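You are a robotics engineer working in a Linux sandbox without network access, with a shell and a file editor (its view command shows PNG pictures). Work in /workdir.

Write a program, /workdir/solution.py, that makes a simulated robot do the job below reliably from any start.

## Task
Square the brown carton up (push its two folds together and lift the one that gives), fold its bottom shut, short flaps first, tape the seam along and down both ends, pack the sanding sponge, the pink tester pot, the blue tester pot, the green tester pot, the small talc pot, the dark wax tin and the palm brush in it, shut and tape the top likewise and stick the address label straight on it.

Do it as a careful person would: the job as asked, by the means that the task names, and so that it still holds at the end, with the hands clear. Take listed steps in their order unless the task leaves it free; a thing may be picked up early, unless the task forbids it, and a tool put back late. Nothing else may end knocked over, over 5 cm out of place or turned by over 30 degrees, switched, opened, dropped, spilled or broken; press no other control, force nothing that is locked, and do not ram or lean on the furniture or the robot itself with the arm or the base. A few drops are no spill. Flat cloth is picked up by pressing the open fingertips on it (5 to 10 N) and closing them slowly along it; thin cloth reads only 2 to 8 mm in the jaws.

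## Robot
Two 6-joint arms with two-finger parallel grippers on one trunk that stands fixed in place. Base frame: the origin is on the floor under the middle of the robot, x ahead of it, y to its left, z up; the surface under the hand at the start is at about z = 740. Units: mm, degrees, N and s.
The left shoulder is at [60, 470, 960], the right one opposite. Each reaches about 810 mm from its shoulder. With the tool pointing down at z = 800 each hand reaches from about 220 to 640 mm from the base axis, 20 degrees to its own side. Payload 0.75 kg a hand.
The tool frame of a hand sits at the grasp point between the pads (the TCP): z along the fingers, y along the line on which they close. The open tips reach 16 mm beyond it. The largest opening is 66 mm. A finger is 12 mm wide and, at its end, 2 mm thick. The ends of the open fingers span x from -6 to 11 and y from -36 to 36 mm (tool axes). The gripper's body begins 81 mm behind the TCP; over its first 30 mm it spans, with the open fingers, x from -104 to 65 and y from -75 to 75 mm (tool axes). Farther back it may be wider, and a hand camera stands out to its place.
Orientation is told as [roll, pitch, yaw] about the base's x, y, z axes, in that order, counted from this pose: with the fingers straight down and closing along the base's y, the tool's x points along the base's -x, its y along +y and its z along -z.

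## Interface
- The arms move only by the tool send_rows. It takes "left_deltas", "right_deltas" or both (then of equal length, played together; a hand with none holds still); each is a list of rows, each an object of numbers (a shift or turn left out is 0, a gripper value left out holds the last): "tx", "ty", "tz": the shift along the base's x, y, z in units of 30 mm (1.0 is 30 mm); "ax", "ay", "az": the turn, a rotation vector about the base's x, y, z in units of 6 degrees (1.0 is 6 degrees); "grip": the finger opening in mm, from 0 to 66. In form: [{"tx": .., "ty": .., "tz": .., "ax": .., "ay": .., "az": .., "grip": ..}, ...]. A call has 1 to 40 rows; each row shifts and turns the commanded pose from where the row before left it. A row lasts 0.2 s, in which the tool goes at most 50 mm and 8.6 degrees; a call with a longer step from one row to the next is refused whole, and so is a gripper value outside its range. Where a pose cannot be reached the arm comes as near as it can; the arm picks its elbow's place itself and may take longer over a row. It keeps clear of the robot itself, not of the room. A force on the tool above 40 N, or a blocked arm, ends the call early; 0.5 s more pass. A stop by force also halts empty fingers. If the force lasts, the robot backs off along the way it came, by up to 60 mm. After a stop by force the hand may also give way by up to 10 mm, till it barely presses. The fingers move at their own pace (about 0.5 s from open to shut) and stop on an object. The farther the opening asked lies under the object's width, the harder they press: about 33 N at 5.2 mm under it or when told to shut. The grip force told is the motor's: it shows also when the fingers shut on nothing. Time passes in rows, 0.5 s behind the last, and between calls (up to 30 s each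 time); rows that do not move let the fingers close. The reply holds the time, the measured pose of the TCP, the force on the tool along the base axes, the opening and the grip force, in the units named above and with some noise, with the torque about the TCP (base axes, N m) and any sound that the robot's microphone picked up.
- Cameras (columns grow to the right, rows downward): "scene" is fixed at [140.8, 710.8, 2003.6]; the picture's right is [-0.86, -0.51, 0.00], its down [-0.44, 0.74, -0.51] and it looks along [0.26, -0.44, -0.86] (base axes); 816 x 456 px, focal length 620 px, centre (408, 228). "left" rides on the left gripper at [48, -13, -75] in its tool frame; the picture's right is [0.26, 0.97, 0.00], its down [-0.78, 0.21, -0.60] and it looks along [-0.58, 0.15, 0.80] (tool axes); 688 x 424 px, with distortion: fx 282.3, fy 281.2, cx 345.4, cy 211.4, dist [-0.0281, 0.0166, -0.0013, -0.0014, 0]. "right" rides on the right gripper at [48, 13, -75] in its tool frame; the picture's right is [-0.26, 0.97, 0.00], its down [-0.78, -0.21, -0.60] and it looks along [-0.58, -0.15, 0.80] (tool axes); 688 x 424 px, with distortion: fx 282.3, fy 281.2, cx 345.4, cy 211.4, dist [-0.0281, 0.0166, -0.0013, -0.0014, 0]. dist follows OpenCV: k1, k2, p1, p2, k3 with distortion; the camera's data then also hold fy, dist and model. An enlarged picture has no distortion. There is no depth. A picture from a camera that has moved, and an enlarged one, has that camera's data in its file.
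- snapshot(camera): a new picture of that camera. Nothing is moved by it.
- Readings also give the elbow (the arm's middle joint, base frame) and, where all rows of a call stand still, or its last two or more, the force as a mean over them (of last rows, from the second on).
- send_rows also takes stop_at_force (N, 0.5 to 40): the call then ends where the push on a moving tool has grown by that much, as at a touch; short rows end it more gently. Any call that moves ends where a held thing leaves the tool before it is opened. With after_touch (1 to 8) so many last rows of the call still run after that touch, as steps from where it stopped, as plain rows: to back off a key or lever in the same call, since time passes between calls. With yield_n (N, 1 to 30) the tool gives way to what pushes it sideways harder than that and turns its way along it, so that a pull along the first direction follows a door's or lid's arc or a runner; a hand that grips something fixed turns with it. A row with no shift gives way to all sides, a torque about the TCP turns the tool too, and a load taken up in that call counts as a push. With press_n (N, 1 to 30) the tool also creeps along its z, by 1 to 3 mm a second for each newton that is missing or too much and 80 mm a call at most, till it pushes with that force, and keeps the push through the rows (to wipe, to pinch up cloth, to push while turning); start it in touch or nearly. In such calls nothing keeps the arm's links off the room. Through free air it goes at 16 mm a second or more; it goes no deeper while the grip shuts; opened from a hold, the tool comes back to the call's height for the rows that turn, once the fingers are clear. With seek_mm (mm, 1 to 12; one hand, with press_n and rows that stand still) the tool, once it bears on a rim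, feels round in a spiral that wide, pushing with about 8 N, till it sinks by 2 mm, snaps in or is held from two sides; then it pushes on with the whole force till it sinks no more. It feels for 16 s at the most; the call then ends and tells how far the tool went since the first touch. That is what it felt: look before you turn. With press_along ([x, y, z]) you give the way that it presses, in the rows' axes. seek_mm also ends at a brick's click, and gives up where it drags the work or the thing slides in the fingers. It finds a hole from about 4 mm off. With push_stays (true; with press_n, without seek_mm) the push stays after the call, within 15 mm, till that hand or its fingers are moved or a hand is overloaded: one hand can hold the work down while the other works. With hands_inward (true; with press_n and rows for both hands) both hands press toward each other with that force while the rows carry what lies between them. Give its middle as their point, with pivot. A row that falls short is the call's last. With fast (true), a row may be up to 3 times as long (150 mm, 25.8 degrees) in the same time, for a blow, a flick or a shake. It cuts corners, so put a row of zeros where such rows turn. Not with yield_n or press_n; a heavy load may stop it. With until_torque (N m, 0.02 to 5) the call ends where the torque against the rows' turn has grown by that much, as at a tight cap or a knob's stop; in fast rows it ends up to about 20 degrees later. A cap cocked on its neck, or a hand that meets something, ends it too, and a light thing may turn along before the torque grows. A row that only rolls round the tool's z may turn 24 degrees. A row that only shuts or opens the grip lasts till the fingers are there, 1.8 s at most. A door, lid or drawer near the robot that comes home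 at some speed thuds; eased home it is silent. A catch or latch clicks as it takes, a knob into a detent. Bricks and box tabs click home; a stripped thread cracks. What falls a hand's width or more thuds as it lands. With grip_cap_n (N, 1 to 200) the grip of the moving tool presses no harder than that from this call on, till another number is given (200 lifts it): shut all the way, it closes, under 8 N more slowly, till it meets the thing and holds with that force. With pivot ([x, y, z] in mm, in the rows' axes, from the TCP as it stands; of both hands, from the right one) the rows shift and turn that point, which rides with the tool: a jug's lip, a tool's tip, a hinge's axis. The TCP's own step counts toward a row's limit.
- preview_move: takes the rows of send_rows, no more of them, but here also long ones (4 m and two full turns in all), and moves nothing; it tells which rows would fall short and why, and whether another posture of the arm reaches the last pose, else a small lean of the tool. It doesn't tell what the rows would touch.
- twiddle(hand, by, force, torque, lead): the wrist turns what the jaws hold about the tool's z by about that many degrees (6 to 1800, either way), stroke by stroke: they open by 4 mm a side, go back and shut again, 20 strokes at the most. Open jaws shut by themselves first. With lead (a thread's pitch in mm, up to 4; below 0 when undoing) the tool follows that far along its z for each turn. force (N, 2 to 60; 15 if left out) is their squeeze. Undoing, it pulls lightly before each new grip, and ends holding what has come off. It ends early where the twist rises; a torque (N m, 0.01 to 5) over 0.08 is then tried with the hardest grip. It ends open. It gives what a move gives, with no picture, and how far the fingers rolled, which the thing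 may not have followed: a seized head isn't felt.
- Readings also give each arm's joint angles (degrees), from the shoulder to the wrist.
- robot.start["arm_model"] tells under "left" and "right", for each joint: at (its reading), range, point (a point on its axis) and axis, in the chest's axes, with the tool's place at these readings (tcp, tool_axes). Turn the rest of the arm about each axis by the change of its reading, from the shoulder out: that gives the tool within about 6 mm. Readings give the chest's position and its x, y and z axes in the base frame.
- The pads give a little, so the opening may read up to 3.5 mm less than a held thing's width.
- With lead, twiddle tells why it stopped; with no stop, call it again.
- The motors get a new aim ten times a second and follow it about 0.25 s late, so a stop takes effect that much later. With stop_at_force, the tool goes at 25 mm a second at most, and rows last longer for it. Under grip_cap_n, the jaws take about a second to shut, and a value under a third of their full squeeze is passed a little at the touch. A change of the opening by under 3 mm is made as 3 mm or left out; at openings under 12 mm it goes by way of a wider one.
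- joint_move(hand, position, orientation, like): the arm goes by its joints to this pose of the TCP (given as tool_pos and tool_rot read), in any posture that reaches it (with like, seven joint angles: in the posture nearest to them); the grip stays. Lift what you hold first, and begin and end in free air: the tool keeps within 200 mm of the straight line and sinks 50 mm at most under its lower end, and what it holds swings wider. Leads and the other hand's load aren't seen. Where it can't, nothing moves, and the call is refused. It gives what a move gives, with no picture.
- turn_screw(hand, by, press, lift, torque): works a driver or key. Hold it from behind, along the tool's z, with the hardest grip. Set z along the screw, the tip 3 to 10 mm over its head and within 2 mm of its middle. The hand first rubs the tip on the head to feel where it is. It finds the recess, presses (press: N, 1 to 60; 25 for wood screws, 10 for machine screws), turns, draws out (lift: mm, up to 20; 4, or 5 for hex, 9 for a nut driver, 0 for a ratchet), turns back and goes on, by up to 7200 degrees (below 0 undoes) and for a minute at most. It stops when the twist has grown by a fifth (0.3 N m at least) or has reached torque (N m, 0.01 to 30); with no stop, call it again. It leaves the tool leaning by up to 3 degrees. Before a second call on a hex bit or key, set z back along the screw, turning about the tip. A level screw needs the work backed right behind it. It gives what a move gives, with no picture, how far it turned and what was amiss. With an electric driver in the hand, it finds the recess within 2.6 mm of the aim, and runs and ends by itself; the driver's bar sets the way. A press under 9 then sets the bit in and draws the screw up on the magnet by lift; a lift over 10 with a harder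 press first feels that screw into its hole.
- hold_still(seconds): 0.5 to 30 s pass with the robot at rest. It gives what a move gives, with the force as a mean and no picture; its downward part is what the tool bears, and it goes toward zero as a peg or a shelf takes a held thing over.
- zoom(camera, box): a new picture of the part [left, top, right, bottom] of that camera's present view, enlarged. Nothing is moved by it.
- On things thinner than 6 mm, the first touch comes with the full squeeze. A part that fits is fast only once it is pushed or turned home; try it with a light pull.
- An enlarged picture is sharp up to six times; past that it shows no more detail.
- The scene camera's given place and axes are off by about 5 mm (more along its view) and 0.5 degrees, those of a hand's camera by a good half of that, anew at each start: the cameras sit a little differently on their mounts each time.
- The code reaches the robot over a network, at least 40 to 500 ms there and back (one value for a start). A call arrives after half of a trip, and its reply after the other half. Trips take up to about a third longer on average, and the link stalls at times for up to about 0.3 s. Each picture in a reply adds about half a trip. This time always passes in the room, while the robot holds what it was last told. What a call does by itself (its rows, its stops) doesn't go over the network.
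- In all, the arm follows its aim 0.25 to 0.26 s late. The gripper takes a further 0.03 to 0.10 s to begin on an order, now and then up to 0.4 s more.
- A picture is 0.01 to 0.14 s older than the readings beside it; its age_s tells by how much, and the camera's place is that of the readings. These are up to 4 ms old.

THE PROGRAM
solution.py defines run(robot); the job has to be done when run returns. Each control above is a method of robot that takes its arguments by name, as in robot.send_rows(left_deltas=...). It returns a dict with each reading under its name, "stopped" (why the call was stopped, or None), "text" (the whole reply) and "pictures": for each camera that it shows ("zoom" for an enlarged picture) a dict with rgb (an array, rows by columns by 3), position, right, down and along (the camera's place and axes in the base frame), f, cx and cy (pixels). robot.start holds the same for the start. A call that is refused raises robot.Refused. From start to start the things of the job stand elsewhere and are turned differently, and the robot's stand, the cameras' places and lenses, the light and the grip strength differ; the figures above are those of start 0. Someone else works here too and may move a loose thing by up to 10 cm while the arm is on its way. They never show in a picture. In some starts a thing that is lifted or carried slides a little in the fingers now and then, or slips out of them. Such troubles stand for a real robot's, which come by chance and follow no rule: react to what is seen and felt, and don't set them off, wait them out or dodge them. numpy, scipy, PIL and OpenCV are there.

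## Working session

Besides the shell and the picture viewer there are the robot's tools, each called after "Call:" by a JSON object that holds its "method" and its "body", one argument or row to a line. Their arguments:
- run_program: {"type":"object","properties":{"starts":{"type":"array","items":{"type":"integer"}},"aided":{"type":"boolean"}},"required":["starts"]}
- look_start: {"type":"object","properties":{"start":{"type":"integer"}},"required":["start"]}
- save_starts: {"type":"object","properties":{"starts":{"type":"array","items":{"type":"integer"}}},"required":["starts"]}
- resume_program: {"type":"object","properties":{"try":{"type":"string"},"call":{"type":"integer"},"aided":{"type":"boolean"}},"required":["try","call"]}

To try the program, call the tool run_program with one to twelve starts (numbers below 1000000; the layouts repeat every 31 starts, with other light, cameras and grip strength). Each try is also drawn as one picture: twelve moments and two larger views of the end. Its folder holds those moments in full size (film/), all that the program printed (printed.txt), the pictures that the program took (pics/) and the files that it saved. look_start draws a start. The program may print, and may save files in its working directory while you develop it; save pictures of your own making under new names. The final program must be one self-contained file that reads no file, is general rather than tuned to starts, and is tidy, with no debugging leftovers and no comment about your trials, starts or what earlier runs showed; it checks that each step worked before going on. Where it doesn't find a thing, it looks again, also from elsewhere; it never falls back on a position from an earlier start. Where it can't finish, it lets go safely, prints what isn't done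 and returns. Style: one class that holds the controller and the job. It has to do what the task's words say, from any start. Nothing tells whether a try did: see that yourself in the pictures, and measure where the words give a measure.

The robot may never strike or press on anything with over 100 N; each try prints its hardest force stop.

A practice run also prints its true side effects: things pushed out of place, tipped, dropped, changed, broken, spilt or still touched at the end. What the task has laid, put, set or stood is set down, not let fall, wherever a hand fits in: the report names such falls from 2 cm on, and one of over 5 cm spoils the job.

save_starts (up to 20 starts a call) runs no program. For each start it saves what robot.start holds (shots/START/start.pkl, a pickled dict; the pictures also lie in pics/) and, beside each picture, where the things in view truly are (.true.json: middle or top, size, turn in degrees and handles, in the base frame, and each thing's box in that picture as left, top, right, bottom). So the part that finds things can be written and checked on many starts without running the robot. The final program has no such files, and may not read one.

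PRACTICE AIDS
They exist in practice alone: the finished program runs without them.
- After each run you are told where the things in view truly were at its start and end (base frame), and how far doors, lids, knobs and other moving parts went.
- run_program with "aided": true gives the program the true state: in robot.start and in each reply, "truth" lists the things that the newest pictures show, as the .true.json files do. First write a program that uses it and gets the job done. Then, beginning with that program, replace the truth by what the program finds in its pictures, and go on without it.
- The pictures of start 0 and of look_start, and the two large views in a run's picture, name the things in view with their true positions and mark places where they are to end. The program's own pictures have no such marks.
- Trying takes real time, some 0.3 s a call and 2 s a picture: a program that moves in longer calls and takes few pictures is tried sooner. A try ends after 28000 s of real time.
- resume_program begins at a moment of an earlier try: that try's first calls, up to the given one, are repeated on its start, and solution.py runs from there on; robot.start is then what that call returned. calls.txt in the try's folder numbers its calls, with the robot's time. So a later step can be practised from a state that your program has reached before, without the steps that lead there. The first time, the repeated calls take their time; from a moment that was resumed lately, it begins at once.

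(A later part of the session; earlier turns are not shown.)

```bash
cd /workdir; cat src/o_plan.py src/p_fold.py
```

```text
    # ---- Choosing places ----

    def flat_spot(self):
        """Where the flat carton's middle is to lie for squaring up."""
        x, roll = min(np.clip(self.carton.rim[0], 400, 440), self.leaflet.place[0] - 150), self.blocks["roll"][0]
        return np.array([x, roll[1] + max(282, 248 + np.sqrt(max(76**2 - (roll[0] - x + 38) ** 2, 0))), LYING])

    def work_spot(self, height):
        """Where both hands get at the standing carton."""
        return np.array([max(370, self.bench[0, 0] + 95), max(20, self.blocks["roll"][0][1] + 205), height])

    def taping_spot(self, height):
        """The place and yaw, beside the gun, at which the right arm gets round both ends of the carton with the gun."""
        grasp = self.on_gun(self.gun.place, about_z(self.gun.yaw))
        taking = [arm_balls("right", postures("right", pose)[0]) for pose in (grasp, backed(grasp, 60))]
        things = [self.blocks[name] for name in ("gun", "feeder", "sill", "leaflet")]
        rounds = [(self.blocks["roll"][0], 54)] + [part for name, found in self.goods.items() for part in discs(name, found)]
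        edge = np.array([(a, b, 0) for a in np.linspace(-1, 1, 7) for b in np.linspace(-1, 1, 5) if max(abs(a), abs(b)) == 1]) * [*CORNER, 0]
        carried = [gun_balls(GUN_HOLD)]

        def worth(x, y, yaw):
            top, (u, v) = np.array([x, y, height]), level_axes(yaw)
            block, outline = upright_block(top, yaw, *CORNER, height), at_height(top, TABLE + 10) + edge @ about_z(yaw).T
            room = min(x - self.bench[0, 0] - 80, *(block_distance(outline, thing).min() for thing in things),
                       *(block_distance(at_height(middle, TABLE + 10)[None], block)[0] - radius for middle, radius in rounds))
            least = min(room - 12, *((block_distance(centres, block) - radii).min() for centres, radii in taking))
            if least < -15:
                return least - 100
            for along, up, lean in ((150, -50, 4), (120, 25, 4), (-135, 12, 50), (-136, -60, 54)):
                q = postures("right", self.on_gun(top + along * u + up * EZ, gun_axes(-u, lean)))[0]
                centres, radii = arm_balls("right", q, carried)
                clear = min((block_distance(centres, self.blocks[name]) - radii).min() for name in ("deck", "sill", "back", "feeder"))
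                least = min(least, 1.5 * (q[2] - 38), margin(q), clear - 3)
            for pose in ((top - 45 * u, tilted(-u, v, 20, 0, 1)), (top + 60 * v + 10 * u, tilted(-u, v, 20, 35, 1))):
                least = min(least, 1.5 * (postures("left", pose)[0][2] - 38))
            return least

        best = max(product(range(340, 561, 20), range(-180, 121, 20), range(-60, -9, 10)), key=lambda spot: worth(*spot))
        x, y, yaw = max((np.add(best, by) for by in product((-10, 0, 10), (-10, 0, 10), (-5, 0, 5))), key=lambda spot: worth(*spot))
        self.dev_log('taping spot', x, y, yaw, worth(x, y, yaw))
        return np.array([x, y, height]), float(yaw)

    def room_at(self, points, name):
        """How far points lie from the goods other than the named one."""
        others = [part for other, found in self.goods.items() if other != name for part in discs(other, found)]
        return np.min([np.full(len(points), 99.0)] + [np.linalg.norm((points - middle)[:, :2], axis=1) - radius for middle, radius in others], axis=0)

    def out_of_the_way(self, points):
        """How far points lie outside the room that the carton will take."""
        points, (rim, yaw, skew, _) = points * [1, 1, 0] + TABLE * EZ, self.carton
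        away = [np.linalg.norm(points - self.work_spot(TABLE), axis=1) - 165]
        if skew < 45:
            spot = self.flat_spot()
            away += [block_distance(points, upright_block(rim + (spot - rim) * share, yaw + (-90 - yaw) * share, 205, 141, 900)) - 12 * share
                     for share in (0, 0.5, 1)]
            away.append(np.linalg.norm(points - spot - [-30, 235, 0], axis=1) - 28)
        return np.min(away, axis=0)

    # ---- Squaring up and standing ----

    def drag_flat(self):
        """Slides the flat carton under two fingertips to where the hands get at its folds."""
        spot = self.flat_spot()

        def fingers(rim, yaw, up=60.0, force=np.zeros(3)):
            tips = {hand: rim + SIDE[hand] * 150 * heading(yaw) + (11 + up) * EZ for hand in HANDS}
            return {hand: (tip, reaching(hand, tip, 14), force) for hand, tip in tips.items()}

        for _ in range(3):
            if norm(self.carton.rim - spot) < 16 and abs(self.carton.yaw + 90) < 5:
                return
            rim, yaw = self.approach(fingers, 0)
            pull = 2 * unit(spot - rim)
            self.move(fingers(rim, yaw, 8), step=15)
            self.settle(*HANDS, tries=1)
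            self.move(*[fingers(rim, yaw, 8)] * 5, fingers(rim, yaw, 8, pull), fingers(spot, -90, 8, pull), step=6, rest=2, press_n=4, press_along=[0, 0, -1])
            self.dev_rep('dragged')
            self.move(fingers(spot, -90, 80), step=15)
            self.expect(rim=spot, yaw=-90.0)
            self.find_carton()

    def push_folds(self):
        """Pushes the two folds together, lifts the one that gives and bends the walls past square."""
        start = self.carton.skew if self.carton.skew > 6 else 2.0

        def folds(rim, yaw, angle, slide=0.0):
            u, v = level_axes(yaw)
            front = rim - 30 * v + (slide - HALF_WIDTH * cos_sin(start)[0]) * u
            return front - 124 * u, front + 122 * u + 170 * (cos_sin(angle)[0] * u + cos_sin(angle)[1] * EZ * (angle > 3))

        def beside(rim, yaw, up=70.0):
            (u, v), (left, right) = level_axes(yaw), folds(rim, yaw, start)
            return {"left": (left - 15 * u + up * EZ, axes(leaning(u, 14), u)), "right": (right + 16 * u + up * EZ, tilted(-v, u, 8, 10, 1))}

        rim, yaw = self.approach(beside, 0)
        u, v = level_axes(yaw)
        self.move(beside(rim, yaw, 14), step=15)
        self.settle(*HANDS)
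        self.move(beside(rim, yaw, 1), step=4)

        def push(force, angle, slide=0.0, lean=14.0, roll=0.0, lift=0.0):
            left, right = folds(rim, yaw, angle, slide)
            squeeze = unit(right - left) * force
            return {"left": (left, axes(leaning(u, lean), u) @ about_z(roll), squeeze - 4 * EZ),
                    "right": (right, tilted(-v, u, 8, 10, 1), EZ * lift - squeeze)}

        self.move(push(0, start), push(6, start), step=8, rest=2)
        self.dev_rep('touch')
        if start < 10:
            span = norm(self.pose("left")[0] - self.pose("right")[0])
            self.move(push(16, start), push(20, 5, lift=4), push(22, 10, lift=4), step=5, rest=4)
            self.dev_rep(22)
            self.dev_see('10')
            for force in (20, 23, 25):
                self.move(push(force, 20, lift=2), step=5, rest=3)
                self.dev_rep(force)
                if norm(self.pose("left")[0] - self.pose("right")[0]) < span - 4:
                    break
            else:
                self.move(push(10, 5), step=8)
                raise Mishap("neither fold gives")
        self.move(*(push(*args) for args in ((12, 24, 5), (8, 35, 20, 22), (5, 50, 45, 32, 90)) if args[1] > min(start, 49)), step=8)
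        self.dev_see('50')
        middle = rim + (110 - HALF_WIDTH * cos_sin(start)[0]) * u

        def bend(angle, levelled, lean):
            c, s = cos_sin(angle)
            tip = turn(v * np.degrees(np.arctan2(170 * s, 240 + 170 * c)) * levelled)
            left, right = tip @ (-240 * u), tip @ (170 * (c * u + s * EZ))
            hinge = middle - 30 * v - u * ((left + right) @ u) / 2
            return {"left": (hinge + left - 2 * u + 2 * EZ, axes(leaning(u, lean), -v), 2 * u),
                    "right": (hinge + right - 4 * EZ, tilted(-v, u, 0, 10, 1), -2 * u)}

        self.move(*(bend(*args) for args in ((60, .5, 35), (75, .8, 38), (90, 1, 40), (105, 1, 45), (120, 1, 50), (135, 1, 55))), step=8, rest=20)
        self.dev_see('over')
        self.move(*(bend(*args) for args in ((120, .9, 55), (105, .6, 55), (95, .3, 55), (85, .1, 50), (75, 0, 50), (60, 0, 50))), step=10)
        self.shift(left=-20 * u + 25 * EZ, right=40 * u + 50 * EZ)
        self.shift(left=-20 * u + 130 * EZ, right=20 * u + 30 * EZ)
        self.expect(rim=middle, skew=85.0)

    def square_up(self):
        if self.carton.skew < 6:
            for name in GOODS:
                if min(self.out_of_the_way(middle[None])[0] - radius for middle, radius in discs(name, self.goods[name])) < 0:
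                    self.relocate(name)
            self.drag_flat()
        if self.carton.skew < 72:
            self.push_folds()
        self.find_carton({"skew": 55.0}, {"skew": 25.0}, {"skew": 2.0})
        if self.carton.skew < 72:
            raise Mishap("the carton has not stayed square")

    def stand(self):
        """Takes the lying carton by the short flaps that face the robot and stands it on its other end."""
        spot, up = self.work_spot(INVERTED), (HALF_WIDTH + 4.5) * EZ

        def tipping(rim, yaw, tilt):
            for tipped in range(0, 91, 15):
                share, (c, s) = tipped / 90, cos_sin(tipped)
                middle = at_height(rim + (spot - rim) * share, TABLE + 140 * s + 88 * c + 25)
                yield stand_grip(middle, yaw + (-90 - yaw) * share, tipped, tilt, 20 * share)

        def worth(tilt):
            ways = [stand_grip(self.carton.rim + up, self.carton.yaw, 0, tilt), *tipping(*self.carton[:2], tilt)]
            return min(20, *(self.ease(hand, [way[hand] for way in ways], 0, ("goods", "carton", "arm")) for hand in HANDS))

        tilt = max((32, 36, 40, 44, 48, 52), key=worth)
        self.dev_log('tilt', tilt, worth(tilt))
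        rim, yaw = self.approach(lambda rim, yaw: shifted_way(stand_grip(rim + up, yaw, 0, 55, back=90), 50 * EZ), 56)
        self.move(stand_grip(rim + up, yaw, 0, tilt, back=65))
        self.settle(*HANDS)
        self.move(stand_grip(rim + up, yaw, 0, tilt), step=12)
        self.settle(*HANDS, tries=1)
        self.pinch_flaps()
        self.set_down = self.lower_carton
        self.move(*tipping(rim, yaw, tilt), step=15)
        self.settle(*HANDS)
        self.lower_carton()
        self.grip(left=30, right=30)
        middle = spot - HALF_HEIGHT * EZ
        self.move(stand_grip(middle, -90, 90, 22, 5), stand_grip(middle, -90, 90, 7, 5, depth=-25), step=15, grips=dict.fromkeys(HANDS, 40))
        self.expect(Carton(spot, -90.0, 90.0, np.array([-8.0, -8.0, 0, 0])))
        self.find_carton({"rim": at_height(spot, LYING)})
        if self.carton.rim[2] != INVERTED:
            raise Mishap("the carton has not stayed on its end")

    def pinch_flaps(self):
        self.grip(left=0, right=0)
        self.dev_rep('pinched')
        if not all(1.2 < self.gap(hand) < 9 for hand in HANDS):
            raise Mishap("a hand has missed its flap")

    def lower_carton(self):
        self.set_down = None
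        depth = min(self.pose(hand)[0][2] for hand in HANDS) - TABLE - 60
        self.move({hand: shifted(self.planned(hand), -min(depth, 60) * EZ) for hand in HANDS}, step=4, stop_at_force=8)

    # ---- Folding ----

    def carry_by_short_flaps(self):
        """Takes the standing carton by its short flaps to the work spot and keeps hold of them; gives that spot."""
        spot = self.work_spot(self.carton.rim[2])

        def both(rim, yaw, fold=-10.0, radius=115.0):
            return {hand: short_flap_grip(rim, yaw, hand, fold, -20, radius) for hand in HANDS}

        rim, yaw = self.approach(both, 56)
        self.move(both(rim, yaw, -3, 50), step=12)
        self.settle(*HANDS, tries=1)
        self.pinch_flaps()
        carrying = [both(rim + (spot - rim) * share + 5 * EZ, yaw + (-90 - yaw) * share, -3, 50) for share in (0, 0.5, 1)]
        self.move(*carrying, both(spot, -90, -3, 50), step=15)
        self.expect(rim=spot, yaw=-90.0)
        return spot

    def crease_short_flaps(self):
        """Starts the crease of each short flap while the other hand steadies the carton."""
        spot = self.carry_by_short_flaps()

        def hold(hand, fold, radius=50.0):
            return {hand: short_flap_grip(spot, -90, hand, fold, -20, radius)}

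        self.move({**hold("left", 15), **hold("right", -14)})
        for hand in HANDS:
            self.move(*(hold(hand, fold) for fold in (15, 30, 42, 18)), step=10)
            self.grip(**{hand: 30})
            self.move(hold(hand, 18, 110), shifted_way(hold(hand, -20, 110), 30 * EZ - 40 * SIDE[hand] * EY), step=20)
        self.expect(folds=np.array([10.0, 10.0, 0, 0]))
        self.find_carton()

    def tuck_short_flaps(self):
        """Bends both short flaps so far in that they spring back no higher than level."""
        splay = np.clip(-min(self.carton.folds[:2]), 0, 30)

        def push(rim, yaw, fold=-splay, lean=35.0, off=50.0, lift=75.0):
            inward = {hand: -SIDE[hand] * heading(yaw) for hand in HANDS}
            return {hand: (on_flap(rim - HALF_LENGTH * way + (lift - 3.5) * EZ, way, fold, 62, off), axes(leaning(way, lean), way))
                    for hand, way in inward.items()}

        rim, yaw = self.approach(push, 40)
        bends = [push(rim, yaw, fold, lean, 6, 0)
                 for fold, lean in ((15, 35), (30, 33), (50, 30), (70, 30), (90, 30), (110, 25), (125, 18), (140, 10), (150, 5), (158, 0))]
        self.move(push(rim, yaw, lift=20), push(rim, yaw, off=24, lift=0), step=15)
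        self.settle(*HANDS)
        self.move(*bends, step=8)
        self.reading = self.robot.hold_still(seconds=25)
        self.dev_rep('tucked')
        self.dev_see('in')
        self.move(*bends[-2:3:-1], push(rim, yaw, 70, 30, 25, 0), push(rim, yaw, 50, 30, 25, 60), step=15)
        longs = self.carton.folds[2:]
        self.expect(folds=np.array([90, 90, *longs]))
        self.find_carton({"folds": np.array([30, 90, *longs])}, {"folds": np.array([90, 30, *longs])})
        if min(self.carton.folds[:2]) < 55:
            raise Mishap("a short flap has sprung up again")

    def shut_long_flaps(self):
        """Carries the carton by its long flaps to the gun, folds them, and leaves the left hand on both across the seam."""
        spot, new_yaw = self.taping_spot(self.carton.rim[2])
        splays = np.clip(-self.carton.folds[2:], -30, 30)

        def hold(rim, yaw, radius=110.0, out=1.4):
            u, v = level_axes(yaw)
            return {"left": (rim + (HALF_WIDTH + out * splays[1]) * v - 45 * u + radius * EZ, tilted(-u, v, 20, 0, 1)),
                    "right": (rim - (HALF_WIDTH + out * splays[0]) * v + 58 * u + (radius + 15) * EZ, tilted(u, v, 20, 0, -1))}

        rim, yaw = self.approach(hold, 56)
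        self.move(hold(rim, yaw, 60, 1.2), hold(rim, yaw, 32, 0.6), step=12)
        self.settle(*HANDS, tries=1)
        self.pinch_flaps()
        carrying = [hold(rim + (spot - rim) * share + 2 * EZ, yaw + (new_yaw - yaw) * share**0.6, 32, 0) for share in np.linspace(0, 1, 9)]
        self.move(hold(rim, yaw, 32, 0), *carrying, hold(spot, new_yaw, 32, 0), step=15)
        self.settle(*HANDS, tries=1)
        self.expect(rim=spot, yaw=new_yaw)
        self.dev_see('carried')
        u, v = level_axes(new_yaw)
        holding, splay = self.planned("left"), max(splays[0], 0)

        def near(fold, radius=70.0, off=3.0, effort=1.0):
            push = flap_force(v, fold, radius) * effort
            return {"right": (on_flap(spot - HALF_WIDTH * v + 20 * u, v, fold, radius, off), tilted(u, v, 25, -17, -1), push),
                    "left": (*holding, -v * (push @ v))}

        def far(fold, lean, radius, opening, effort=1.0):
            point = on_flap(spot + HALF_WIDTH * v - 45 * u, -v, fold, radius, 3)
            return {"left": (*by_finger(point, tilted(-u, v, 20, -lean, 1), v, opening), flap_force(-v, fold, radius) * effort)}

        self.grip(right=40)
        self.move(near(0, 105, 0, 0), near(0, 105, 30 + splay, 0), near(0, 70, 20 + splay, 0), step=15)
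        self.grip(right=0)
        self.settle("right")
        self.move(*(near(fold) for fold in (0, 15, 30, 45, 60, 75, 90)), step=8)
        self.move({"right": (*self.planned("right"), -18 * EZ)}, rest=2)
        self.dev_see('pressed')
        self.move(far(20, 20, 32, 6, 0), far(35, 35, 32, 6, 0), step=8)
        self.grip(left=28)
        self.move(far(25, 20, 70, 28, 0), step=12)
        self.move(*(far(fold, lean, 71, 28) for fold, lean in ((40, 15), (55, 10), (72, 5), (90, 0))), step=8)
        self.move({"left": (*self.planned("left"), -24 * EZ), "right": self.planned("right")}, rest=2)
        self.shift(right=80 * EZ + 30 * u - 40 * v)
        self.dev_see('shut')
        self.dev_rep('shut')
        self.expect(folds=np.full(4, 90.0))
        self.find_carton({"folds": np.array([90, 90, 45.0, 90])}, hands=("right",))
        if min(self.carton.folds[2:]) < 72 or abs(self.pose("left")[0][2] - spot[2] - 3) > 14:
            raise Mishap("the long flaps are not down")
```

```bash
cd /workdir; cat src/q_tape.py src/r_turn.py src/t_label.py src/u_job.py
```

```text
    # ---- Taping ----

    def on_gun(self, roller, frame):
        """The right hand's pose that puts the gun it holds there."""
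        return roller + frame @ self.gun_hold[0], frame @ self.gun_hold[1]

    def hold_gun(self, hold):
        self.gun_hold = place, frame = hold
        self.lever["right"] = -frame.T @ place
        self.load["right"] = (GUN_WEIGHT[0], frame.T @ (GUN_WEIGHT[1] - place))
        self.carried["right"] = [gun_balls(hold)]

    def take_gun(self):
        """Takes the gun by its handle, as near to the roll as the fingers go."""
        for _ in range(3):
            grasp = self.on_gun(self.gun.place, about_z(self.gun.yaw))
            self.swing({"right": shifted(backed(grasp, 70), 70 * EZ)}, {"right": 46})
            seen = fit_gun([self.view("right"), self.view("scene", grasp[0], 200)], self.blocks["roll"][0], self.gun.yaw)
            self.dev_found('tape gun', seen)
            if seen.score > 0.35 and norm(seen.place - self.gun.place) < 25:
                self.note_gun(seen)
                break
            self.find_gun(self.blocks["roll"][0])
        grasp = self.on_gun(self.gun.place, about_z(self.gun.yaw))
        along = heading(self.gun.yaw)
        self.move({"right": backed(grasp, 60)})
        self.settle("right")
        self.move({"right": shifted(grasp, 8 * EZ - 3 * along)}, step=12)
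        self.settle("right")
        self.move({"right": shifted(grasp, EZ)}, step=4)
        self.grip(right=0)
        self.dev_rep('gun', 'right')
        if not 10 < self.gap("right") < 26:
            raise Mishap("the hand has missed the gun's handle")
        self.gun_rest, self.set_down = self.planned("right"), self.return_gun
        self.hold_gun(GUN_HOLD)
        del self.blocks["roll"], self.blocks["gun"]
        self.move({"right": shifted(self.gun_rest, 30 * EZ)}, {"right": shifted(self.gun_rest, 150 * EZ - 30 * EY)}, step=15)

    def return_gun(self):
        self.set_down = None
        if self.gap("right") > 8:
            self.swing({"right": shifted(self.gun_rest, 150 * EZ - 30 * EY)})
            self.move({"right": shifted(self.gun_rest, 35 * EZ)})
            self.settle("right")
            self.move({"right": shifted(self.gun_rest, 2 * EZ)}, step=4)
        self.lever["right"], self.load["right"], self.carried["right"], self.gun_hold = np.zeros(3), None, [], GUN_HOLD
        self.move({"right": self.planned("right")}, rest=2)
        self.grip(right=46)
        self.move({"right": backed(self.planned("right"), 70)}, step=12)
        self.shift(right=100 * EZ)
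        self.note_gun(self.gun)

    def gauge_gun(self):
        """Measures how the gun sits in the hand."""
        (tip, tool), (place, frame) = self.pose("right"), self.gun_hold
        views = [self.view(hand) for hand in HANDS] + [self.view("scene", tip, 200)]

        def hold(p):
            return place + p[:3], turn(p[3:]) @ frame

        def stage(p):
            body = tool @ hold(p)[1].T
            return [Sight(view, gun_solids(tip - body @ hold(p)[0], body), brownness) for view in views]

        values, shares = fit(stage, np.zeros(6), [3, 1, 3, 1.5, 6, 1.5], (14, 10, 6, 3, 3))
        self.dev_gauge(views, values, shares)
        self.hold_gun(hold(values))
        self.dev_gun('gauged')

    def tape(self):
        """Runs the gun up the far end, along the seam and down the near end; tells whether the strip is whole."""
        top, (u, v) = self.carton.rim + 3.5 * EZ, level_axes(self.carton.yaw)
        wall, depth = CORNER[0] + ROLLER, 60.0

        def at(along, up, lean, inward=0.0, down=0.0, aside=0.0):
            return {"right": (*self.on_gun(top + along * u + aside * v + up * EZ, gun_axes(-u, lean)), inward * u - down * EZ)}

        self.swing(at(wall + 36, 20, 8, aside=-60))
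        self.move(at(wall + 30, -40, 4))
        self.settle("right")
        self.gauge_gun()
        self.move(at(wall + 16, -52, 4), step=10)
        self.settle("right")
        self.sounds.clear()
        self.move(at(wall, -52, 4), at(wall, -52, 4, -7), step=6, rest=3)
        self.dev_gun('press')
        self.move(at(wall, -12, 4, -7), at(wall, 0, 4, -5), at(wall, 12, 4, -2), at(wall - 3, 24, 4), at(wall - 20, 27, 4), step=5)
        self.settle("right")
        self.dev_gun('above')
        self.move(at(wall - 20, 18, 4, 0, 2), at(wall - 20, ROLLER, 4, -1, 8), step=4, rest=1)
        self.dev_gun('landed')
        self.move(at(wall - 28, ROLLER, 5, -1, 16), at(50, ROLLER, 10, -1, 16), step=8, rest=2)
        self.dev_gun('50')
        steady = (top + 60 * v + 10 * u, tilted(-u, v, 20, 35, 1))
        self.move({"left": self.planned("left")})
        self.shift(left=25 * EZ)
        self.move({"left": shifted(steady, 20 * EZ - 30 * u)}, grips={"left": 0})
        self.move({"left": shifted(steady, 20 * EZ)}, {"left": steady}, {"left": (*steady, -22 * EZ)}, step=6, rest=2)
        self.move(at(0, ROLLER, 20, -1, 13), at(-95, ROLLER, 48, -1, 12), step=8, rest=2)
        self.dev_gun('-95')
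        self.move(at(-116, ROLLER, 49, -1, 9), at(-126, ROLLER + 2, 49), at(-wall - 4, ROLLER, 50), step=5)
        self.settle("right")
        self.dev_gun('past')
        self.move(at(-wall - 4, -12, 52), step=4)
        self.settle("right", tries=1)
        self.move(at(-wall, -12, 54, 7), step=4, rest=2)
        self.dev_gun('below')
        self.move(at(-wall, -depth, 54, 7), step=5, rest=2)
        tip, tool = self.pose("right")
        depth += np.clip((tip + tool @ self.lever["right"] - top)[2] + depth, 0, 12)
        self.move(at(-wall, -depth, 54, 7), step=5, rest=1)
        self.dev_gun('down')
        whole = "snap" not in self.sounds and self.sounds.count("rip") >= 6
        for out, lean in ((0, 48), (0, 43), (3, 38)):
            if "snap" not in self.sounds:
                self.move(at(-wall - out, -depth, lean, 4), step=5, rest=2)
        self.move(at(-wall - 35, -depth + 10, 38), at(-wall - 35, 45, 25), step=12)
        self.dev_gun('off')
        self.move({"left": self.planned("left")})
        self.shift(left=100 * EZ + 120 * v)
        self.move(at(-60, 60, 10, aside=-60))
        return whole

    def seal(self):
        """Shuts the long flaps and tapes them."""
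        if min(self.carton.folds[:2]) < 55:
            self.tuck_short_flaps()
        self.shut_long_flaps()
        self.take_gun()
        whole = self.tape()
        self.return_gun()
        self.dev_log('taped', whole, self.sounds)
        self.find_carton(*({"folds": np.array([90, 90, *longs], float)} for longs in ((50, 50), (50, 90), (90, 50))))
        if not whole or min(self.carton.folds[2:]) < 78:
            raise Mishap("the tape has not taken")

    # ---- Turning over ----

    def turn_over(self):
        """Takes two opposite corners between the open fingers, rolls the carton over and sets it on its bottom."""
        spot, last = self.work_spot(UPRIGHT), -80.0
        high, down = at_height(spot, 950), at_height(spot, TABLE + 78)
        rim, yaw = self.approach(lambda rim, yaw: shifted_way(corner_pinch(rim - 74.5 * EZ, yaw - bearing(CORNER), 0, 35, off=65), 30 * EZ), 50)
        low, first = rim - 74.5 * EZ, yaw - bearing(CORNER)
        self.move(corner_pinch(low, first, 0, 25, off=45))
        self.settle(*HANDS)
        self.move(corner_pinch(low, first, 0, 25), corner_pinch(low, first, 0, 25, 14), step=6, rest=2)
        self.grip(12, left=40, right=40)
        self.dev_rep('pinched')
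        self.set_down = self.lower_carton
        self.move(corner_pinch(low + 25 * EZ, first, 0, 25, 14), step=10)
        self.move(corner_pinch(high, last, 0, 0, 14), step=10)
        self.dev_see('up')
        for roll in (60, 120, 180):
            self.move(corner_pinch(high, last, roll, 0, 14), step=15)
        self.dev_see('180')
        self.move(corner_pinch(high - 60 * EZ, last, 180, 25, 14), corner_pinch(down + 15 * EZ, last, 180, 32, 14), step=10)
        self.move(corner_pinch(down - 10 * EZ, last, 180, 32, 12), step=4)
        self.set_down = None
        self.dev_see('down')
        self.move(corner_pinch(down - 10 * EZ, last, 180, 32), grips=dict.fromkeys(HANDS, 54), grip_cap_n=200)
        self.move(corner_pinch(down, last, 180, 32, off=40), shifted_way(corner_pinch(down, last, 180, 45, off=75), 120 * EZ), step=15)
        self.expect(Carton(spot, last - bearing(CORNER), 90.0, np.zeros(4)))
        self.find_carton({"rim": at_height(spot, INVERTED), "yaw": last + bearing(CORNER), "folds": np.full(4, 90.0)})
        if self.carton.rim[2] != UPRIGHT:
            raise Mishap("the carton is not on its bottom")

    # ---- Labelling ----

    def label_plan(self):
        """The slant at which to nip the label, and the yaw along the seam at which to lay it."""
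        def worth(slant, yaw):
            ahead, along = heading(self.label.yaw), heading(yaw)
            peeling = [label_grip(self.label.place - back * ahead + up * EZ, self.label.yaw, 25, slant) for back, up in ((46, 0), (150, 40))]
            laying = [label_grip(self.carton.rim - back * along + up * EZ, yaw, 24, slant) for back, up in ((60, 18), (45, 80), (110, 40))]
            return min(25, self.ease("right", peeling, 1, ("goods", "feeder", "arm")) + 10,
                       self.ease("right", laying, 1, ("goods", "carton", "arm"))) - abs(slant) / 8

        plan = max(product(range(-45, 46, 5), (self.carton.yaw, self.carton.yaw + 180)), key=lambda pair: worth(*pair))
        self.dev_log('label plan', plan, worth(*plan))
        return plan

    def peel_label(self, slant):
        """Takes the label by the end that overhangs its feeder and draws it off."""
        middle, yaw, _ = self.label

        def nip(back, up=0.0, pitch=25.0):
            return {"right": label_grip(middle - (LABEL_HALF - 11 + back) * heading(yaw) + up * EZ, yaw, pitch, slant)}

        self.swing(nip(55, 55), {"right": 30}, posture=1)
        self.move(nip(30))
        self.settle("right")
        self.dev_see('before', middle, 120)
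        self.move(nip(0), step=6)
        self.settle("right", tries=1)
        self.grip(right=0)
        self.dev_see('held', middle, 120)
        self.move(nip(40, 12), nip(110, 40, 20), step=5)
        self.move(nip(110, 130, 20), step=15)
        self.dev_see('peeled', middle + [-100, 0, 80], 170)

    def stick_label(self):
        """Lays the label, free end first, along the seam, lets go and dabs it down."""
        self.find_label(self.label.place)
        slant, yaw = self.label_plan()
        self.peel_label(slant)
        ahead, across = level_axes(yaw)
        top = self.carton.rim + 3.5 * EZ - 0.5 * abs(slant) * ahead

        def nip(along, up):
            return {"right": label_grip(top + along * ahead + up * EZ, yaw, 24, slant)}

        def dab(along, aside=0.0, up=0.0, force=0.0):
            tip = top + along * ahead + aside * across + up * EZ
            return {"left": (tip, reaching("left", tip, 25), -force * EZ)}

        self.swing(nip(-30, 130), posture=1)
        self.move(nip(-30, 75), step=15)
        self.settle("right")
        self.move(nip(-32, 50), nip(-38, 30), nip(-43, 14), step=6)
        self.dev_see('laid', top, 170)
        self.swing(dab(35, 0, 60), {"left": 0})
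        self.move(dab(35), dab(35, force=10), step=6, rest=2)
        self.dev_see('pressed', top, 170)
        self.grip(right=12)
        self.move(nip(-75, 12), step=4)
        self.move(nip(-110, 80))
        self.park("right")
        dabs = [(5, 0), (-22, 0), (-48, 0), (-45, 26), (0, 26), (48, 26), (48, -26), (0, -26), (-45, -26)]
        self.move(dab(35), dab(35, 0, 20), step=8)
        for place in dabs:
            self.move(dab(*place, 20), dab(*place), dab(*place, 0, 8), dab(*place), dab(*place, 20), step=8)
        self.shift(left=100 * EZ)
        self.dev_see('done', top, 170)

    # ---- The job ----

    def let_go(self):
        """Sets down what the hands hold, opens them and draws them back."""
        for hand in HANDS:
            self.adopt(hand)
        for ease_off in (lambda: self.set_down and self.set_down(),
                         lambda: self.grip(**{hand: min(self.gap(hand) + 24, 66) for hand in HANDS}),
                         lambda: self.move({hand: backed(self.planned(hand), 45) for hand in HANDS}, step=10),
                         lambda: self.shift(**{hand: max(1040 - self.planned(hand)[0][2], 0) * EZ for hand in HANDS})):
            with suppress(Mishap, self.robot.Refused):
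                ease_off()

    def persist(self, step):
        """Tries a step up to three times; tells whether it came off."""
        for attempt in range(3):
            try:
                if attempt and self.bench is not None:
                    self.find_carton({"folds": np.zeros(4)})
                step()
                return True
            except (Mishap, self.robot.Refused) as mishap:
                print("Trouble:", mishap)
                self.dev_see('trouble')
                self.let_go()
        return False

    def work(self):
        steps = [("find the things", self.survey), ("square the carton up", self.square_up), ("stand it bottom up", self.stand),
                 ("crease the bottom's short flaps", self.crease_short_flaps), ("shut and tape the bottom", self.seal),
                 ("turn the carton over", self.turn_over), ("spread the top's flaps", self.spread_flaps),
                 *((f"pack the {name}", partial(self.pack, name)) for name in GOODS), ("make room for the flaps", self.gather),
                 ("shut and tape the top", self.seal), ("stick the label on", self.stick_label)]
        for number, (_, step) in enumerate(steps):
            if self.dev_skip(number, _): continue
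            if not self.persist(step):
                print("Not done:", "; ".join(what for what, _ in steps[number:]))
                break
        with suppress(Mishap, self.robot.Refused):
            self.park(*HANDS)


def run(robot):
    CartonPacker(robot).work()
```

```bash
cd /workdir; cat src/s_pack.py dev/aid.py dev/mk.py
```

```text
    # ---- Packing ----

    def spread_flaps(self):
        """Bends all four flaps of the upright carton outward to a funnel."""
        spot = self.carry_by_short_flaps()
        u, v = level_axes(-90.0)

        def both(fold, radius=50.0):
            return {hand: short_flap_grip(spot, -90, hand, fold, -20, radius) for hand in HANDS}

        def push(fold, off=4.0, lift=0.0):
            return {hand: (on_flap(spot - SIDE[hand] * HALF_WIDTH * v + lift * EZ, -SIDE[hand] * v, fold, 62, off),
                           tilted(SIDE[hand] * u, v, 35, 0, -1)) for hand in HANDS}

        self.move(both(-25), both(-50), step=10, rest=15)
        self.move(both(-24), step=10)
        self.grip(left=30, right=30)
        self.move(both(-24, 120), step=20)
        self.swing(push(0, 12, 70), dict.fromkeys(HANDS, 0))
        self.move(push(0, 12), step=15)
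        self.settle(*HANDS)
        self.move(push(15), push(35), push(55), step=8, rest=15)
        self.move(push(35), push(15), push(10, 4, 90), step=15)
        self.expect(folds=np.full(4, -20.0))
        self.find_carton()

    def grasp_for(self, name, leans):
        """The left hand's best pose on one of the goods, with a lean among the given ones, and how easy it is."""
        good, found = GOODS[name], self.goods[name]

        def rated(turned, lean):
            tip = found.place - BITE * EZ + heading(turned) * (SPONGE_OFFSET if good.hue is None else 0)
            frame = tilted(heading(turned), heading(turned + 90), lean, 0, 1)
            fingers = tip + np.outer([-38, 38], frame[:, 1])
            room = min(self.room_at(fingers, name).min(), block_distance(fingers, self.blocks["carton"]).min() + 4)
            ease = self.ease("left", [backed((tip + 40 * EZ, frame), 60), (tip, frame)], 0, ("goods", "carton", "arm"))
            body = self.clearance({"left": postures("left", (tip, frame))[0]}, "goods", "arm")
            return 0.5 * min(ease, 50) + 2 * min(room, 20) - 0.5 * abs(lean - leans[0]) + 3 * min(ease - 20, body, 0), ease, (tip, frame)

        turns = (found.yaw, found.yaw + 180) if good.hue is None else range(0, 360, 15)
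        return max((rated(turned, lean) for turned in turns for lean in leans), key=lambda rating: rating[0])[1:]

    def pick(self, name, leans):
        """Lifts one of the goods with the left hand; gives its foot as seen from the fingertips."""
        good = GOODS[name]
        for _ in range(3):
            _, grasp = self.grasp_for(name, leans)
            self.swing({"left": backed(shifted(grasp, 40 * EZ), 40)}, {"left": 66})
            self.move({"left": shifted(grasp, 42 * EZ)})
            seen = spot_good(name, [self.view("left")], self.goods[name].place, 60, self.may_hold_goods)
            self.dev_found(name, seen)
            if norm(seen.place - self.goods[name].place) < 18 and seen.score > 0.35:
                break
            self.shift(left=50 * EZ)
            self.find_good(name)
        else:
            raise Mishap(f"the {name} is not where it seems to be")
        if good.banded:
            grasp = shifted(grasp, seen.place - self.goods[name].place)
            self.goods[name] = self.goods[name]._replace(place=seen.place)
        self.move({"left": shifted(grasp, 27 * EZ)})
        self.settle("left")
        self.move({"left": grasp}, step=10)
        self.settle("left", tries=1)
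        self.grip(18, left=0)
        tip, tool = self.pose("left")
        hold = tool.T @ (at_height(self.goods[name].place, TABLE) - tip) * [1, 0, 1]
        self.carried["left"] = [np.array([[*(hold + tool.T @ EZ * good.height / 2), 54.0 if good.hue is None else 36.0]])]
        self.set_down = lambda: self.put_down(name, grasp)
        self.shift(left=110 * EZ)
        self.dev_rep(name, 'left')
        self.check_held(name)
        return hold

    def check_held(self, name):
        if self.gap("left") < 0.55 * GOODS[name].width:
            self.carried["left"], self.set_down = [], None
            self.find_good(name)
            raise Mishap(f"the {name} is not in the hand")

    def put_down(self, name, grasp):
        """Stands what the left hand holds on the bench, with the hand at this pose."""
        self.set_down = None
        self.swing({"left": shifted(grasp, 90 * EZ)})
        self.move({"left": shifted(grasp, 14 * EZ)}, step=15)
        self.settle("left")
        self.move({"left": shifted(grasp, -2 * EZ)}, step=4, rest=1)
        self.grip(left=GOODS[name].width + 10)
        self.carried["left"] = []
        self.move({"left": shifted(grasp, 35 * EZ)}, {"left": backed(shifted(grasp, 60 * EZ), 40)}, step=12)

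    def relocate(self, name):
        """Moves one of the goods to a free place that the left hand reaches well."""
        self.pick(name, (10, -10, 25, -25, 38, -38))
        found, (tip, frame) = self.goods[name], shifted(self.planned("left"), -110 * EZ)
        places = np.array([(x, y, found.place[2]) for x in np.arange(max(self.bench[0, 0] + 45, 235), self.bench[1, 0] - 75, 12)
                           for y in np.arange(self.bench[1, 1] - 500, self.bench[1, 1] - 25, 12)])
        options = []
        for spin in range(0, 360, 30):
            parts = discs(name, Found(places, found.yaw + spin, 0))
            room = np.min([np.minimum(self.room_at(middles, name), 3 * (self.out_of_the_way(middles) - radius) + 20 + radius) - radius
                           for middles, radius in parts], axis=0)
            worth = np.minimum(room, 34) - 0.05 * np.abs(np.linalg.norm((places - SHOULDER["left"])[:, :2], axis=1) - 340)
            for k in np.argsort(-worth)[:40:5]:
                pose = (places[k] + about_z(spin) @ (tip - found.place), about_z(spin) @ frame)
                fingers = pose[0] + np.outer([-1, 1], pose[1][:, 1]) * (GOODS[name].width / 2 + 10)
                ease = self.ease("left", [shifted(pose, 90 * EZ), pose], 0, ("goods", "arm"))
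                options.append((worth[k] + 0.1 * min(ease, 50) + 3 * min(ease - 20, 0) + 2 * min(self.room_at(fingers, name).min() - 15, 0),
                                Found(places[k], found.yaw + spin, found.score), pose))
        _, self.goods[name], pose = max(options, key=lambda option: option[0])
        self.dev_log('relocate', name, found.place, self.goods[name].place, _)
        self.put_down(name, pose)

    def pack(self, name):
        good = GOODS[name]
        leans = good.lean + np.array([0, -10, 10])
        if self.grasp_for(name, leans)[0] < 14:
            self.relocate(name)
        hold = self.pick(name, leans)
        self.find_carton(hands=("right",))
        rim, yaw = self.carton[:2]
        u, v = level_axes(yaw)
        camera, across = level_axes(yaw + good.camera)
        inward = across * (-1 if (good.place[0] * u + good.place[1] * v) @ across > 0 else 1)
        frame = tilted(camera, inward, good.lean, good.tilt, 1)

        def at(place, height):
            foot = at_height(rim + place[0] * u + place[1] * v, FLOOR + good.width / 2 * cos_sin(good.tilt)[1] + height)
            return {"left": (foot - frame @ hold, frame)}

        homeward = unit(at_height(SHOULDER["left"] - rim, 0))
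        above = {"left": (at_height(at(good.entry, 110)["left"][0], 1000), turn(np.cross(EZ, homeward) * 15) @ frame)}
        self.swing(above)
        self.check_held(name)
        self.move(at(good.entry, 110), at(good.entry, 60), step=18)
        self.settle("left", tries=1)
        self.move(at(good.entry, 7), step=10)
        self.move(at(good.place, 6), at(good.place, 1), step=6)
        self.dev_rep('placed', 'left')
        self.grip(left=good.width + 8)
        self.carried["left"], self.set_down = [], None
        del self.goods[name]
        self.move({"left": backed(at(good.place, 4)["left"], 30)}, step=8)
        self.move(at(good.entry, 110), above, step=18)
        self.dev_contents()

    def gather(self):
        """Pushes the tall goods together in the carton's middle with the open fingers."""
        self.find_carton(hands=("right",))
        u, v = level_axes(self.carton.yaw)

        def at(along, z, lean):
            return {"left": (at_height(self.carton.rim + along * u, z), tilted(u, v, lean, 0, -1))}

        self.swing(at(-10, 990, -15), {"left": 58})
        self.move(at(-30, 890, 0), at(-80, 825, 24), step=18)
        self.settle("left", tries=1)
        self.move(at(-84, 768, 26), at(-46, 768, 8), at(-56, 775, 12), step=7)
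        self.move(at(-45, 830, 5), at(-30, 890, 0), at(-10, 990, -15), step=18)
        self.dev_contents()
        self.find_carton()

import pickle,time
np.set_printoptions(precision=1,suppress=True,linewidth=200)
cs=cos_sin
def watchdog(sec=900):
    import threading,os,sys
    def die(): print('WATCHDOG'); sys.stdout.flush(); os._exit(3)
    t=threading.Timer(sec,die); t.daemon=True; t.start()
def truebox(T):
    """box frame from truth parts: centre, R=[U,V(top),N], theta, flap angles"""
    th=90.
    for k,g in (('left',0),('right',0),('back',1)):
        t=T.get(f'brown carton {k} wall')
        if t: th=180-t['now'] if g else t['now']
    c,s=cs(th); e=np.array([c,0,s]); V=EY; m=e*85
    W={'front':(np.zeros(3),EZ),'back':(e*170,-EZ),'left':(-120*EX+m,np.array([s,0,-c])),'right':(120*EX+m,-np.array([s,0,-c]))}
    A=[];B=[];fl={}
    for k,(p,n) in W.items():
        t=T.get('brown carton' if k=='front' else f'brown carton {k} wall')
        if t: A.append(p-n*1.8-m); B.append(t['centre'])
        for e2,sg in (('bottom',-1),('top',1)):
            t=T.get(f'brown carton {k} {e2} flap')
            if t:
                h=p+V*sg*(55.5 if k in('front','back') else 52); a,b=cs(t['now']); d=V*sg*a+n*b; o=V*sg*b-n*a
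                A+=[h+d*42.5+o*1.8-m,h-m]; B+=[t['centre'],t['pivot']]; fl[k[0]+e2[0]]=t['now']
    if len(A)<3: return None
    A=np.array(A);B=np.array(B,float)
    R=Rotation.align_vectors(B-B.mean(0),A-A.mean(0))[0].as_matrix(); p=B.mean(0)-R@A.mean(0)
    return p,R,th,fl,np.abs(A@R.T+p-B).max()

import base64,io,traceback
LOG=open('log.txt','w'); _print=print
def print(*a,**k): _print(*a,**k) if 'file' in k else _print(*[str(b)[:40] for b in a])
def pack_view(v): return (cv2.imencode('.jpg',v.rgb.clip(0,255).astype(np.uint8)[...,::-1],[1,93])[1].tobytes(),*v[1:])
class Dev(CartonPacker):
    SEE=True; CAP=1e9; fails=0; FIRST=0; LAST=99; BASE=0
    def __init__(s,robot,sec=3000,states=None):
        watchdog(sec); s.truth={}; s.fresh={}; s.note(robot.start); s.calls=0; s.t0=time.time(); s.nv=0; s.off=np.zeros(3); s.npic=0
        def wrapped(k,f):
            def g(**a):
                s.calls+=1; r=f(**a)
                if k in('snapshot','zoom'): s.note(r); s.npic+=1
                for l in r.get('text','').split('\n'):
                    if l.startswith('heard'): s.dev_log('  ~',l)
                if r.get('stopped') and 'stop_at_force' not in a: s.dev_log('  !! stopped',r['stopped'][:150])
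                return r
            return g
        for k in('snapshot','zoom','send_rows','hold_still'): setattr(robot,k,wrapped(k,getattr(robot,k)))
        if states:
            st=min(pickle.loads(base64.b64decode(states)),key=lambda st:abs(st['T']-robot.start['time_s']))
            s.__dict__.update(st); s.robot=robot; s.t0=time.time(); s.npic=0
            s.overview=Shot('scene',View(np.zeros((456,816,3),np.float32),*st['overview']),None)
            s.carton=Carton(*s.carton); s.gun,s.label,s.leaflet=(Found(*k) for k in (s.gun,s.label,s.leaflet)); s.goods={k:Found(*v) for k,v in s.goods.items()}
        else: super().__init__(robot); s.number=0
    def dev_mark(s,tag):
        if s.bench is None: return
        st={k:v for k,v in s.__dict__.items() if k not in('robot','fresh')}; st['set_down']=None
        st.update(overview=tuple(s.overview.view[1:]),reading={k:v for k,v in s.reading.items() if k not in('pictures','truth')},T=s.reading['time_s'],
                  carton=tuple(s.carton),gun=tuple(s.gun),label=tuple(s.label),leaflet=tuple(s.leaflet),goods={k:tuple(v) for k,v in s.goods.items()})
        pickle.dump(st,open(f'state_{tag}.pkl','wb'))
    def dev_skip(s,number,what):
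        if number<s.FIRST or number>s.LAST: return True
        s.number=number; s.dev_log(f'=== {number} {what}: call {s.calls} real {time.time()-s.t0:.0f} cpu {time.process_time():.0f}'); s.dev_mark(number); return False
    def push_folds(s): s.dev_log('--- push: call',s.calls); s.dev_mark(f'{s.number}p'); super().push_folds()
    def persist(s,step):
        if s.reading['time_s']>s.CAP: return False
        return super().persist(step)
    def take_gun(s): s.dev_log('--- gun: call',s.calls); s.dev_mark(f'{s.number}g'); super().take_gun()
    def let_go(s): s.dev_log('!! LET GO',traceback.format_exc().strip().split('\n')[-1][:150],[f.name for f in traceback.extract_tb(__import__('sys').exc_info()[2])][1:]); super().let_go(); s.fails+=1; assert s.fails<s.MAXFAIL,'too many troubles'
    def dev_log(s,*a): print('%4.0f'%s.reading['time_s'],*[round(k,2) if isinstance(k,float) else k for k in a],file=LOG,flush=True)
    def note(s,r): s.fresh={t['name']:t for t in r.get('truth',[])}; s.truth.update(s.fresh); s.recent=(getattr(s,'recent',[])+[s.fresh])[-3:]
    def rows_for(s,steps,rest):
        for h in steps[0]:
            m=min(steps,key=lambda e:margin(e[h][0]))[h][0]
            if margin(m)<0: s.dev_log('  !! limit',h,m,[f.name for f in traceback.extract_stack()[-6:-2]])
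        return super().rows_for(steps,rest)
    def dev_route(s,room,route,start,wanted):
        if room<-8:
            worst=min(((d-w,n) for a,b in zip([start]+route,route) for share in np.linspace(.1,1,10) for (n,d),w in zip(s.clearances({h:a[h]+(b[h]-a[h])*share for h in a}).items(),wanted)))
            s.dev_log('  !! route',*worst,list(start),[f.name for f in traceback.extract_stack()[-5:-2]])
    def boxtext(s,T):
        b=truebox(T)
        if b is None: return 'no box'
        p,R,th,fl,e=b; k=np.argmax(np.abs(R[2]))
        return f"{(p+s.off).round()} yaw {bearing(R[:,0]):.0f} {'UVN'[k]}{'+-'[int(R[2,k]<0)]} tilt {np.degrees(np.arccos(min(1,abs(R[2,k])))):.0f} th {th:.0f} "+' '.join(f'{k}{v:.0f}' for k,v in fl.items() if abs(v)>2.5)
    def dev_see(s,tag,P=None,half=260):
        if not s.SEE: return
        s.shoot('scene',s.carton.rim if P is None and s.carton else np.array([400,0,800.]) if P is None else P,half); s.dev_log(f' >> {tag} p{s.npic}',s.boxtext(s.fresh))
    def keep(s,tag,views,**more):
        s.nv+=1; pickle.dump(dict(views=[pack_view(v) for v in views],truth={k:v for r in s.recent for k,v in r.items()},off=s.off,**more),open(f'v{s.nv:03d}_{tag}.pkl','wb'))
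    def dev_carton(s,tag,views,guesses,c,share):
        s.keep(tag,views,guesses=[tuple(g) for g in guesses],got=tuple(c)); T={k:v for r in s.recent for k,v in r.items()}
        s.dev_log(f' {tag} v{s.nv} {c.rim[:2].round()} {c.yaw:.0f} sk {c.skew:.0f}',c.folds.round() if c.rim[2]>741 else '',f'sh {share:.2f} |',s.boxtext(T))
    def dev_calibration(s,shots,values,shares):
        b=truebox(s.truth); pickle.dump([(k.camera,pack_view(k.view),k.angles) for k in shots],open('cal.pkl','wb'))
        if b: s.off=at_height(values[:3]-b[0],0)
        s.dev_log('cal',values[:3],'off',s.off[:2],'L',values[15:21],'R',values[27:],''.join(str(min(9,int(k*10))) for k in shares))
    def dev_found(s,what,f):
        t=s.truth.get({'tape gun':'red tape gun','label':'address label'}.get(what,what)); p=f.place+(about_z(f.yaw)@[-141,50,0] if what=='tape gun' else 0)
        s.dev_log(f' {what} {f.place[:2].round()} {f.yaw:.0f} sc {f.score:.2f}',*(['err',(p-t['centre']-s.off)[:2].round(),t['yaw'] if what not in GOODS or 'spon' in what else ''] if t else []))
    def dev_rep(s,tag,*hs):
        s.dev_log(' .',tag,*[f"{h[0]} {s.pose(h)[0].round()} err {(s.pose(h)[0]-s.planned(h)[0]).round()} F {np.round(s.reading[h+'_contact_force'])} gap {s.gap(h)}" for h in hs or HANDS])
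    def dev_gauge(s,views,values,shares): s.keep('gauge',views,pose=s.pose('right')); s.dev_log(' gauge',values,shares)
    def dev_gun(s,tag):
        top=s.carton.rim+3.5*EZ; B=about_z(s.carton.yaw); tip,R=s.pose('right'); G=R@s.gun_hold[1].T; P=tip+R@s.lever['right']; tp,Rp=s.planned('right'); Pp=tp+Rp@s.lever['right']; t={}
        if s.SEE and tag in('gauged','50','below','down','off'): s.shoot('scene',top,230); t=s.fresh.get('red tape gun',{})
        s.dev_log(f' {tag} roller',((P-top)@B).round(),'err',((P-Pp)@B).round(),'F',(s.reading['right_contact_force']@B).round(),*([f'p{s.npic} c',(G.T@(t['centre']+s.off-P)-[-141,50,-2]).round(),'tilt',round(t['tilt']-np.degrees(np.arccos(G[2,2]))),s.boxtext(s.fresh)] if t else []))
    def dev_contents(s):
        if not s.SEE: return
        s.shoot('scene',s.carton.rim,200); u,v=level_axes(s.carton.yaw); c=s.carton.rim-s.off
        s.dev_log(f'  in p{s.npic}:',*[f"{k.split()[0]}({(t['centre']-c)@u:.0f},{(t['centre']-c)@v:.0f},{t['centre'][2]:.0f} t{t['tilt']}"+(f" y{t['yaw']}" if 'sponge' in k else '')+')' for k,t in s.truth.items() if k in GOODS and k not in s.goods])
"""mk.py [last=N] [see=0] [from=run_start:tag,...] [exp=file]"""
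import sys,glob,pickle,base64,ast
a=dict(k.split('=') for k in sys.argv[1:]); src=''.join(open(f).read() for f in sorted(glob.glob('src/[a-y]_*.py')))+open('dev/aid.py').read()
states=None
if 'from' in a:
    S=[pickle.load(open('runs/%s/state_%s.pkl'%tuple(k.split(':')),'rb')) for k in a['from'].split(',')]; states=base64.b64encode(pickle.dumps(S)).decode()
    print([(k,s['calls']) for k,s in zip(a['from'].split(','),S)])
src+=f"\nSTATES={states!r}\nDev.LAST={a.get('last',99)}; Dev.SEE={a.get('see',1)}; Dev.MAXFAIL={a.get('fails',3)}\n"
src+=open(a['exp']).read() if 'exp' in a else "def run(robot):\n    x=Dev(robot,%s,STATES); x.FIRST=x.number\n    try: x.work()\n    except Exception: x.dev_log(traceback.format_exc()[-700:])\n    x.dev_log('END real',time.time()-x.t0)\n"%a.get('sec',3600)
ast.parse(src); open('solution.py','w').write(src)
```

```bash
cd /workdir; cat dev/fake.py; nproc; python3 dev/mk.py; for s in 0 4 6 19; do (mkdir -p tmp/f$s; cd tmp/f$s; timeout 300 python3 ../../dev/fake.py $s > out.txt 2>&1 &) ; done; sleep 1; echo started
```

```text
"""dry run with a kinematic robot and perfect 'vision': catches code errors, limits, route problems, and counts sim time"""
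import sys,os; sys.path.insert(0,'dev'); S=int(sys.argv[1]); import pickle
start=pickle.load(open(f'shots/{S}/start.pkl','rb')); ns={}; sys.argv=['x']; exec(open('tmp/plan.py').read().split("if __name__")[0],ns); p0=ns['P'](S)
src=open('solution.py').read(); os.makedirs('tmp/fake',exist_ok=True); os.chdir('tmp/fake'); G={}; exec(src,G); globals().update(G)
class Fake:
    Refused=KeyboardInterrupt
    def __init__(s):
        s.q={h:np.delete(start[h+'_joint angles'],2) for h in HANDS}; s.cmd={h:forward(h,s.q[h]+SAG) for h in HANDS}; s.g=dict.fromkeys(HANDS,66); s.t=0; s.start={**s.r(),'pictures':start['pictures']}
    def r(s,st=None):
        d=dict(text='heard: rip, rip, rip',time_s=round(s.t,1),stopped=st)
        for h in HANDS:
            q=s.q[h]; p,R=forward(h,q); d[h+'_tool_pos']=p-R[:,2]*16; d[h+'_tool_rot']=Rotation.from_matrix(R@DOWN).as_euler('xyz',degrees=True); d[h+'_joint angles']=np.insert(q,2,0); d[h+'_finger_gap']=s.g[h]; d[h+'_contact_force']=[0,0,0]
        return d
    def send_rows(s,**k):
        for h in HANDS:
            assert len(k.get(h+'_deltas',[]))<=40
            for r in k.get(h+'_deltas',[]):
                assert norm([r[a] for a in('tx','ty','tz')])*30<=50 and norm([r[a] for a in('ax','ay','az')])*6<=8.6 and 0<=r.get('grip',0)<=66
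                p,R=s.cmd[h]; R2=turn([6*r.get(a,0) for a in('ax','ay','az')])@R; p=p-R[:,2]*16+np.array([30*r.get(a,0) for a in('tx','ty','tz')])+R2[:,2]*16; s.cmd[h]=(p,R2); s.q[h]=inverse(h,s.cmd[h],s.q[h]+SAG)-SAG
                if 'grip' in r:
                    import inspect; names=[f.function for f in inspect.stack(0)]; s.g[h]=max(45 if 'pick' in names else 18 if 'take_gun' in names else 3,r['grip'])
        s.t+=.8+.2*len(k.get('left_deltas') or k.get('right_deltas')); return s.r()
    def hold_still(s,seconds): s.t+=seconds; return s.r()
    def snapshot(s,camera): s.t+=.3; return {**s.r(),'pictures':{camera:start['pictures'][camera]}}
    def zoom(s,camera,box): assert box[0]>=0 and box[2]<=816 and box[3]<=456; return {**s.r(),'pictures':{'zoom':start['pictures'][camera]}}
G['seek_carton']=lambda v,g,*a:Carton(*p0.carton) if X.carton is None else g
G['fit_carton']=lambda v,g:(g,.5)
G['fit']=lambda st,g,sp,r=0:(st(np.array(g,float)),(np.array(g,float),np.full(30,.5)))[1]
G['spot_gun']=G['fit_gun']=lambda *a:Found(*p0.gun); G['spot_label']=lambda *a:Found(*p0.label); G['spot_leaflet']=lambda *a:Found(*p0.leaflet)
G['spot_good']=lambda n,*a:Found(*X.goods.get(n,p0.goods.get(n,(np.array([400,500,783.]),0,1))))
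class D(Dev):
    SEE=0; MAXFAIL=2
    def keep(s,*a,**k): pass
    def dev_mark(s,*a): pass
    def dev_calibration(s,*a): pass
    def dev_log(s,*a):
        if str(a[0]).startswith(('===','  !!','!!','tilt','relo','tap','label')): G['_print']('%4.0f'%s.reading['time_s'],*a) if not str(a[0]).startswith('===') else G['_print'](s.reading['time_s'],a[0][4:14],end='; ')
    def pose(s,h): return s.planned(h)
X=D(Fake(),900); X.work(); G['_print']('END',X.reading['time_s'],'calls',X.calls,'pics',X.npic,'cpu',time.process_time())
2
started
```

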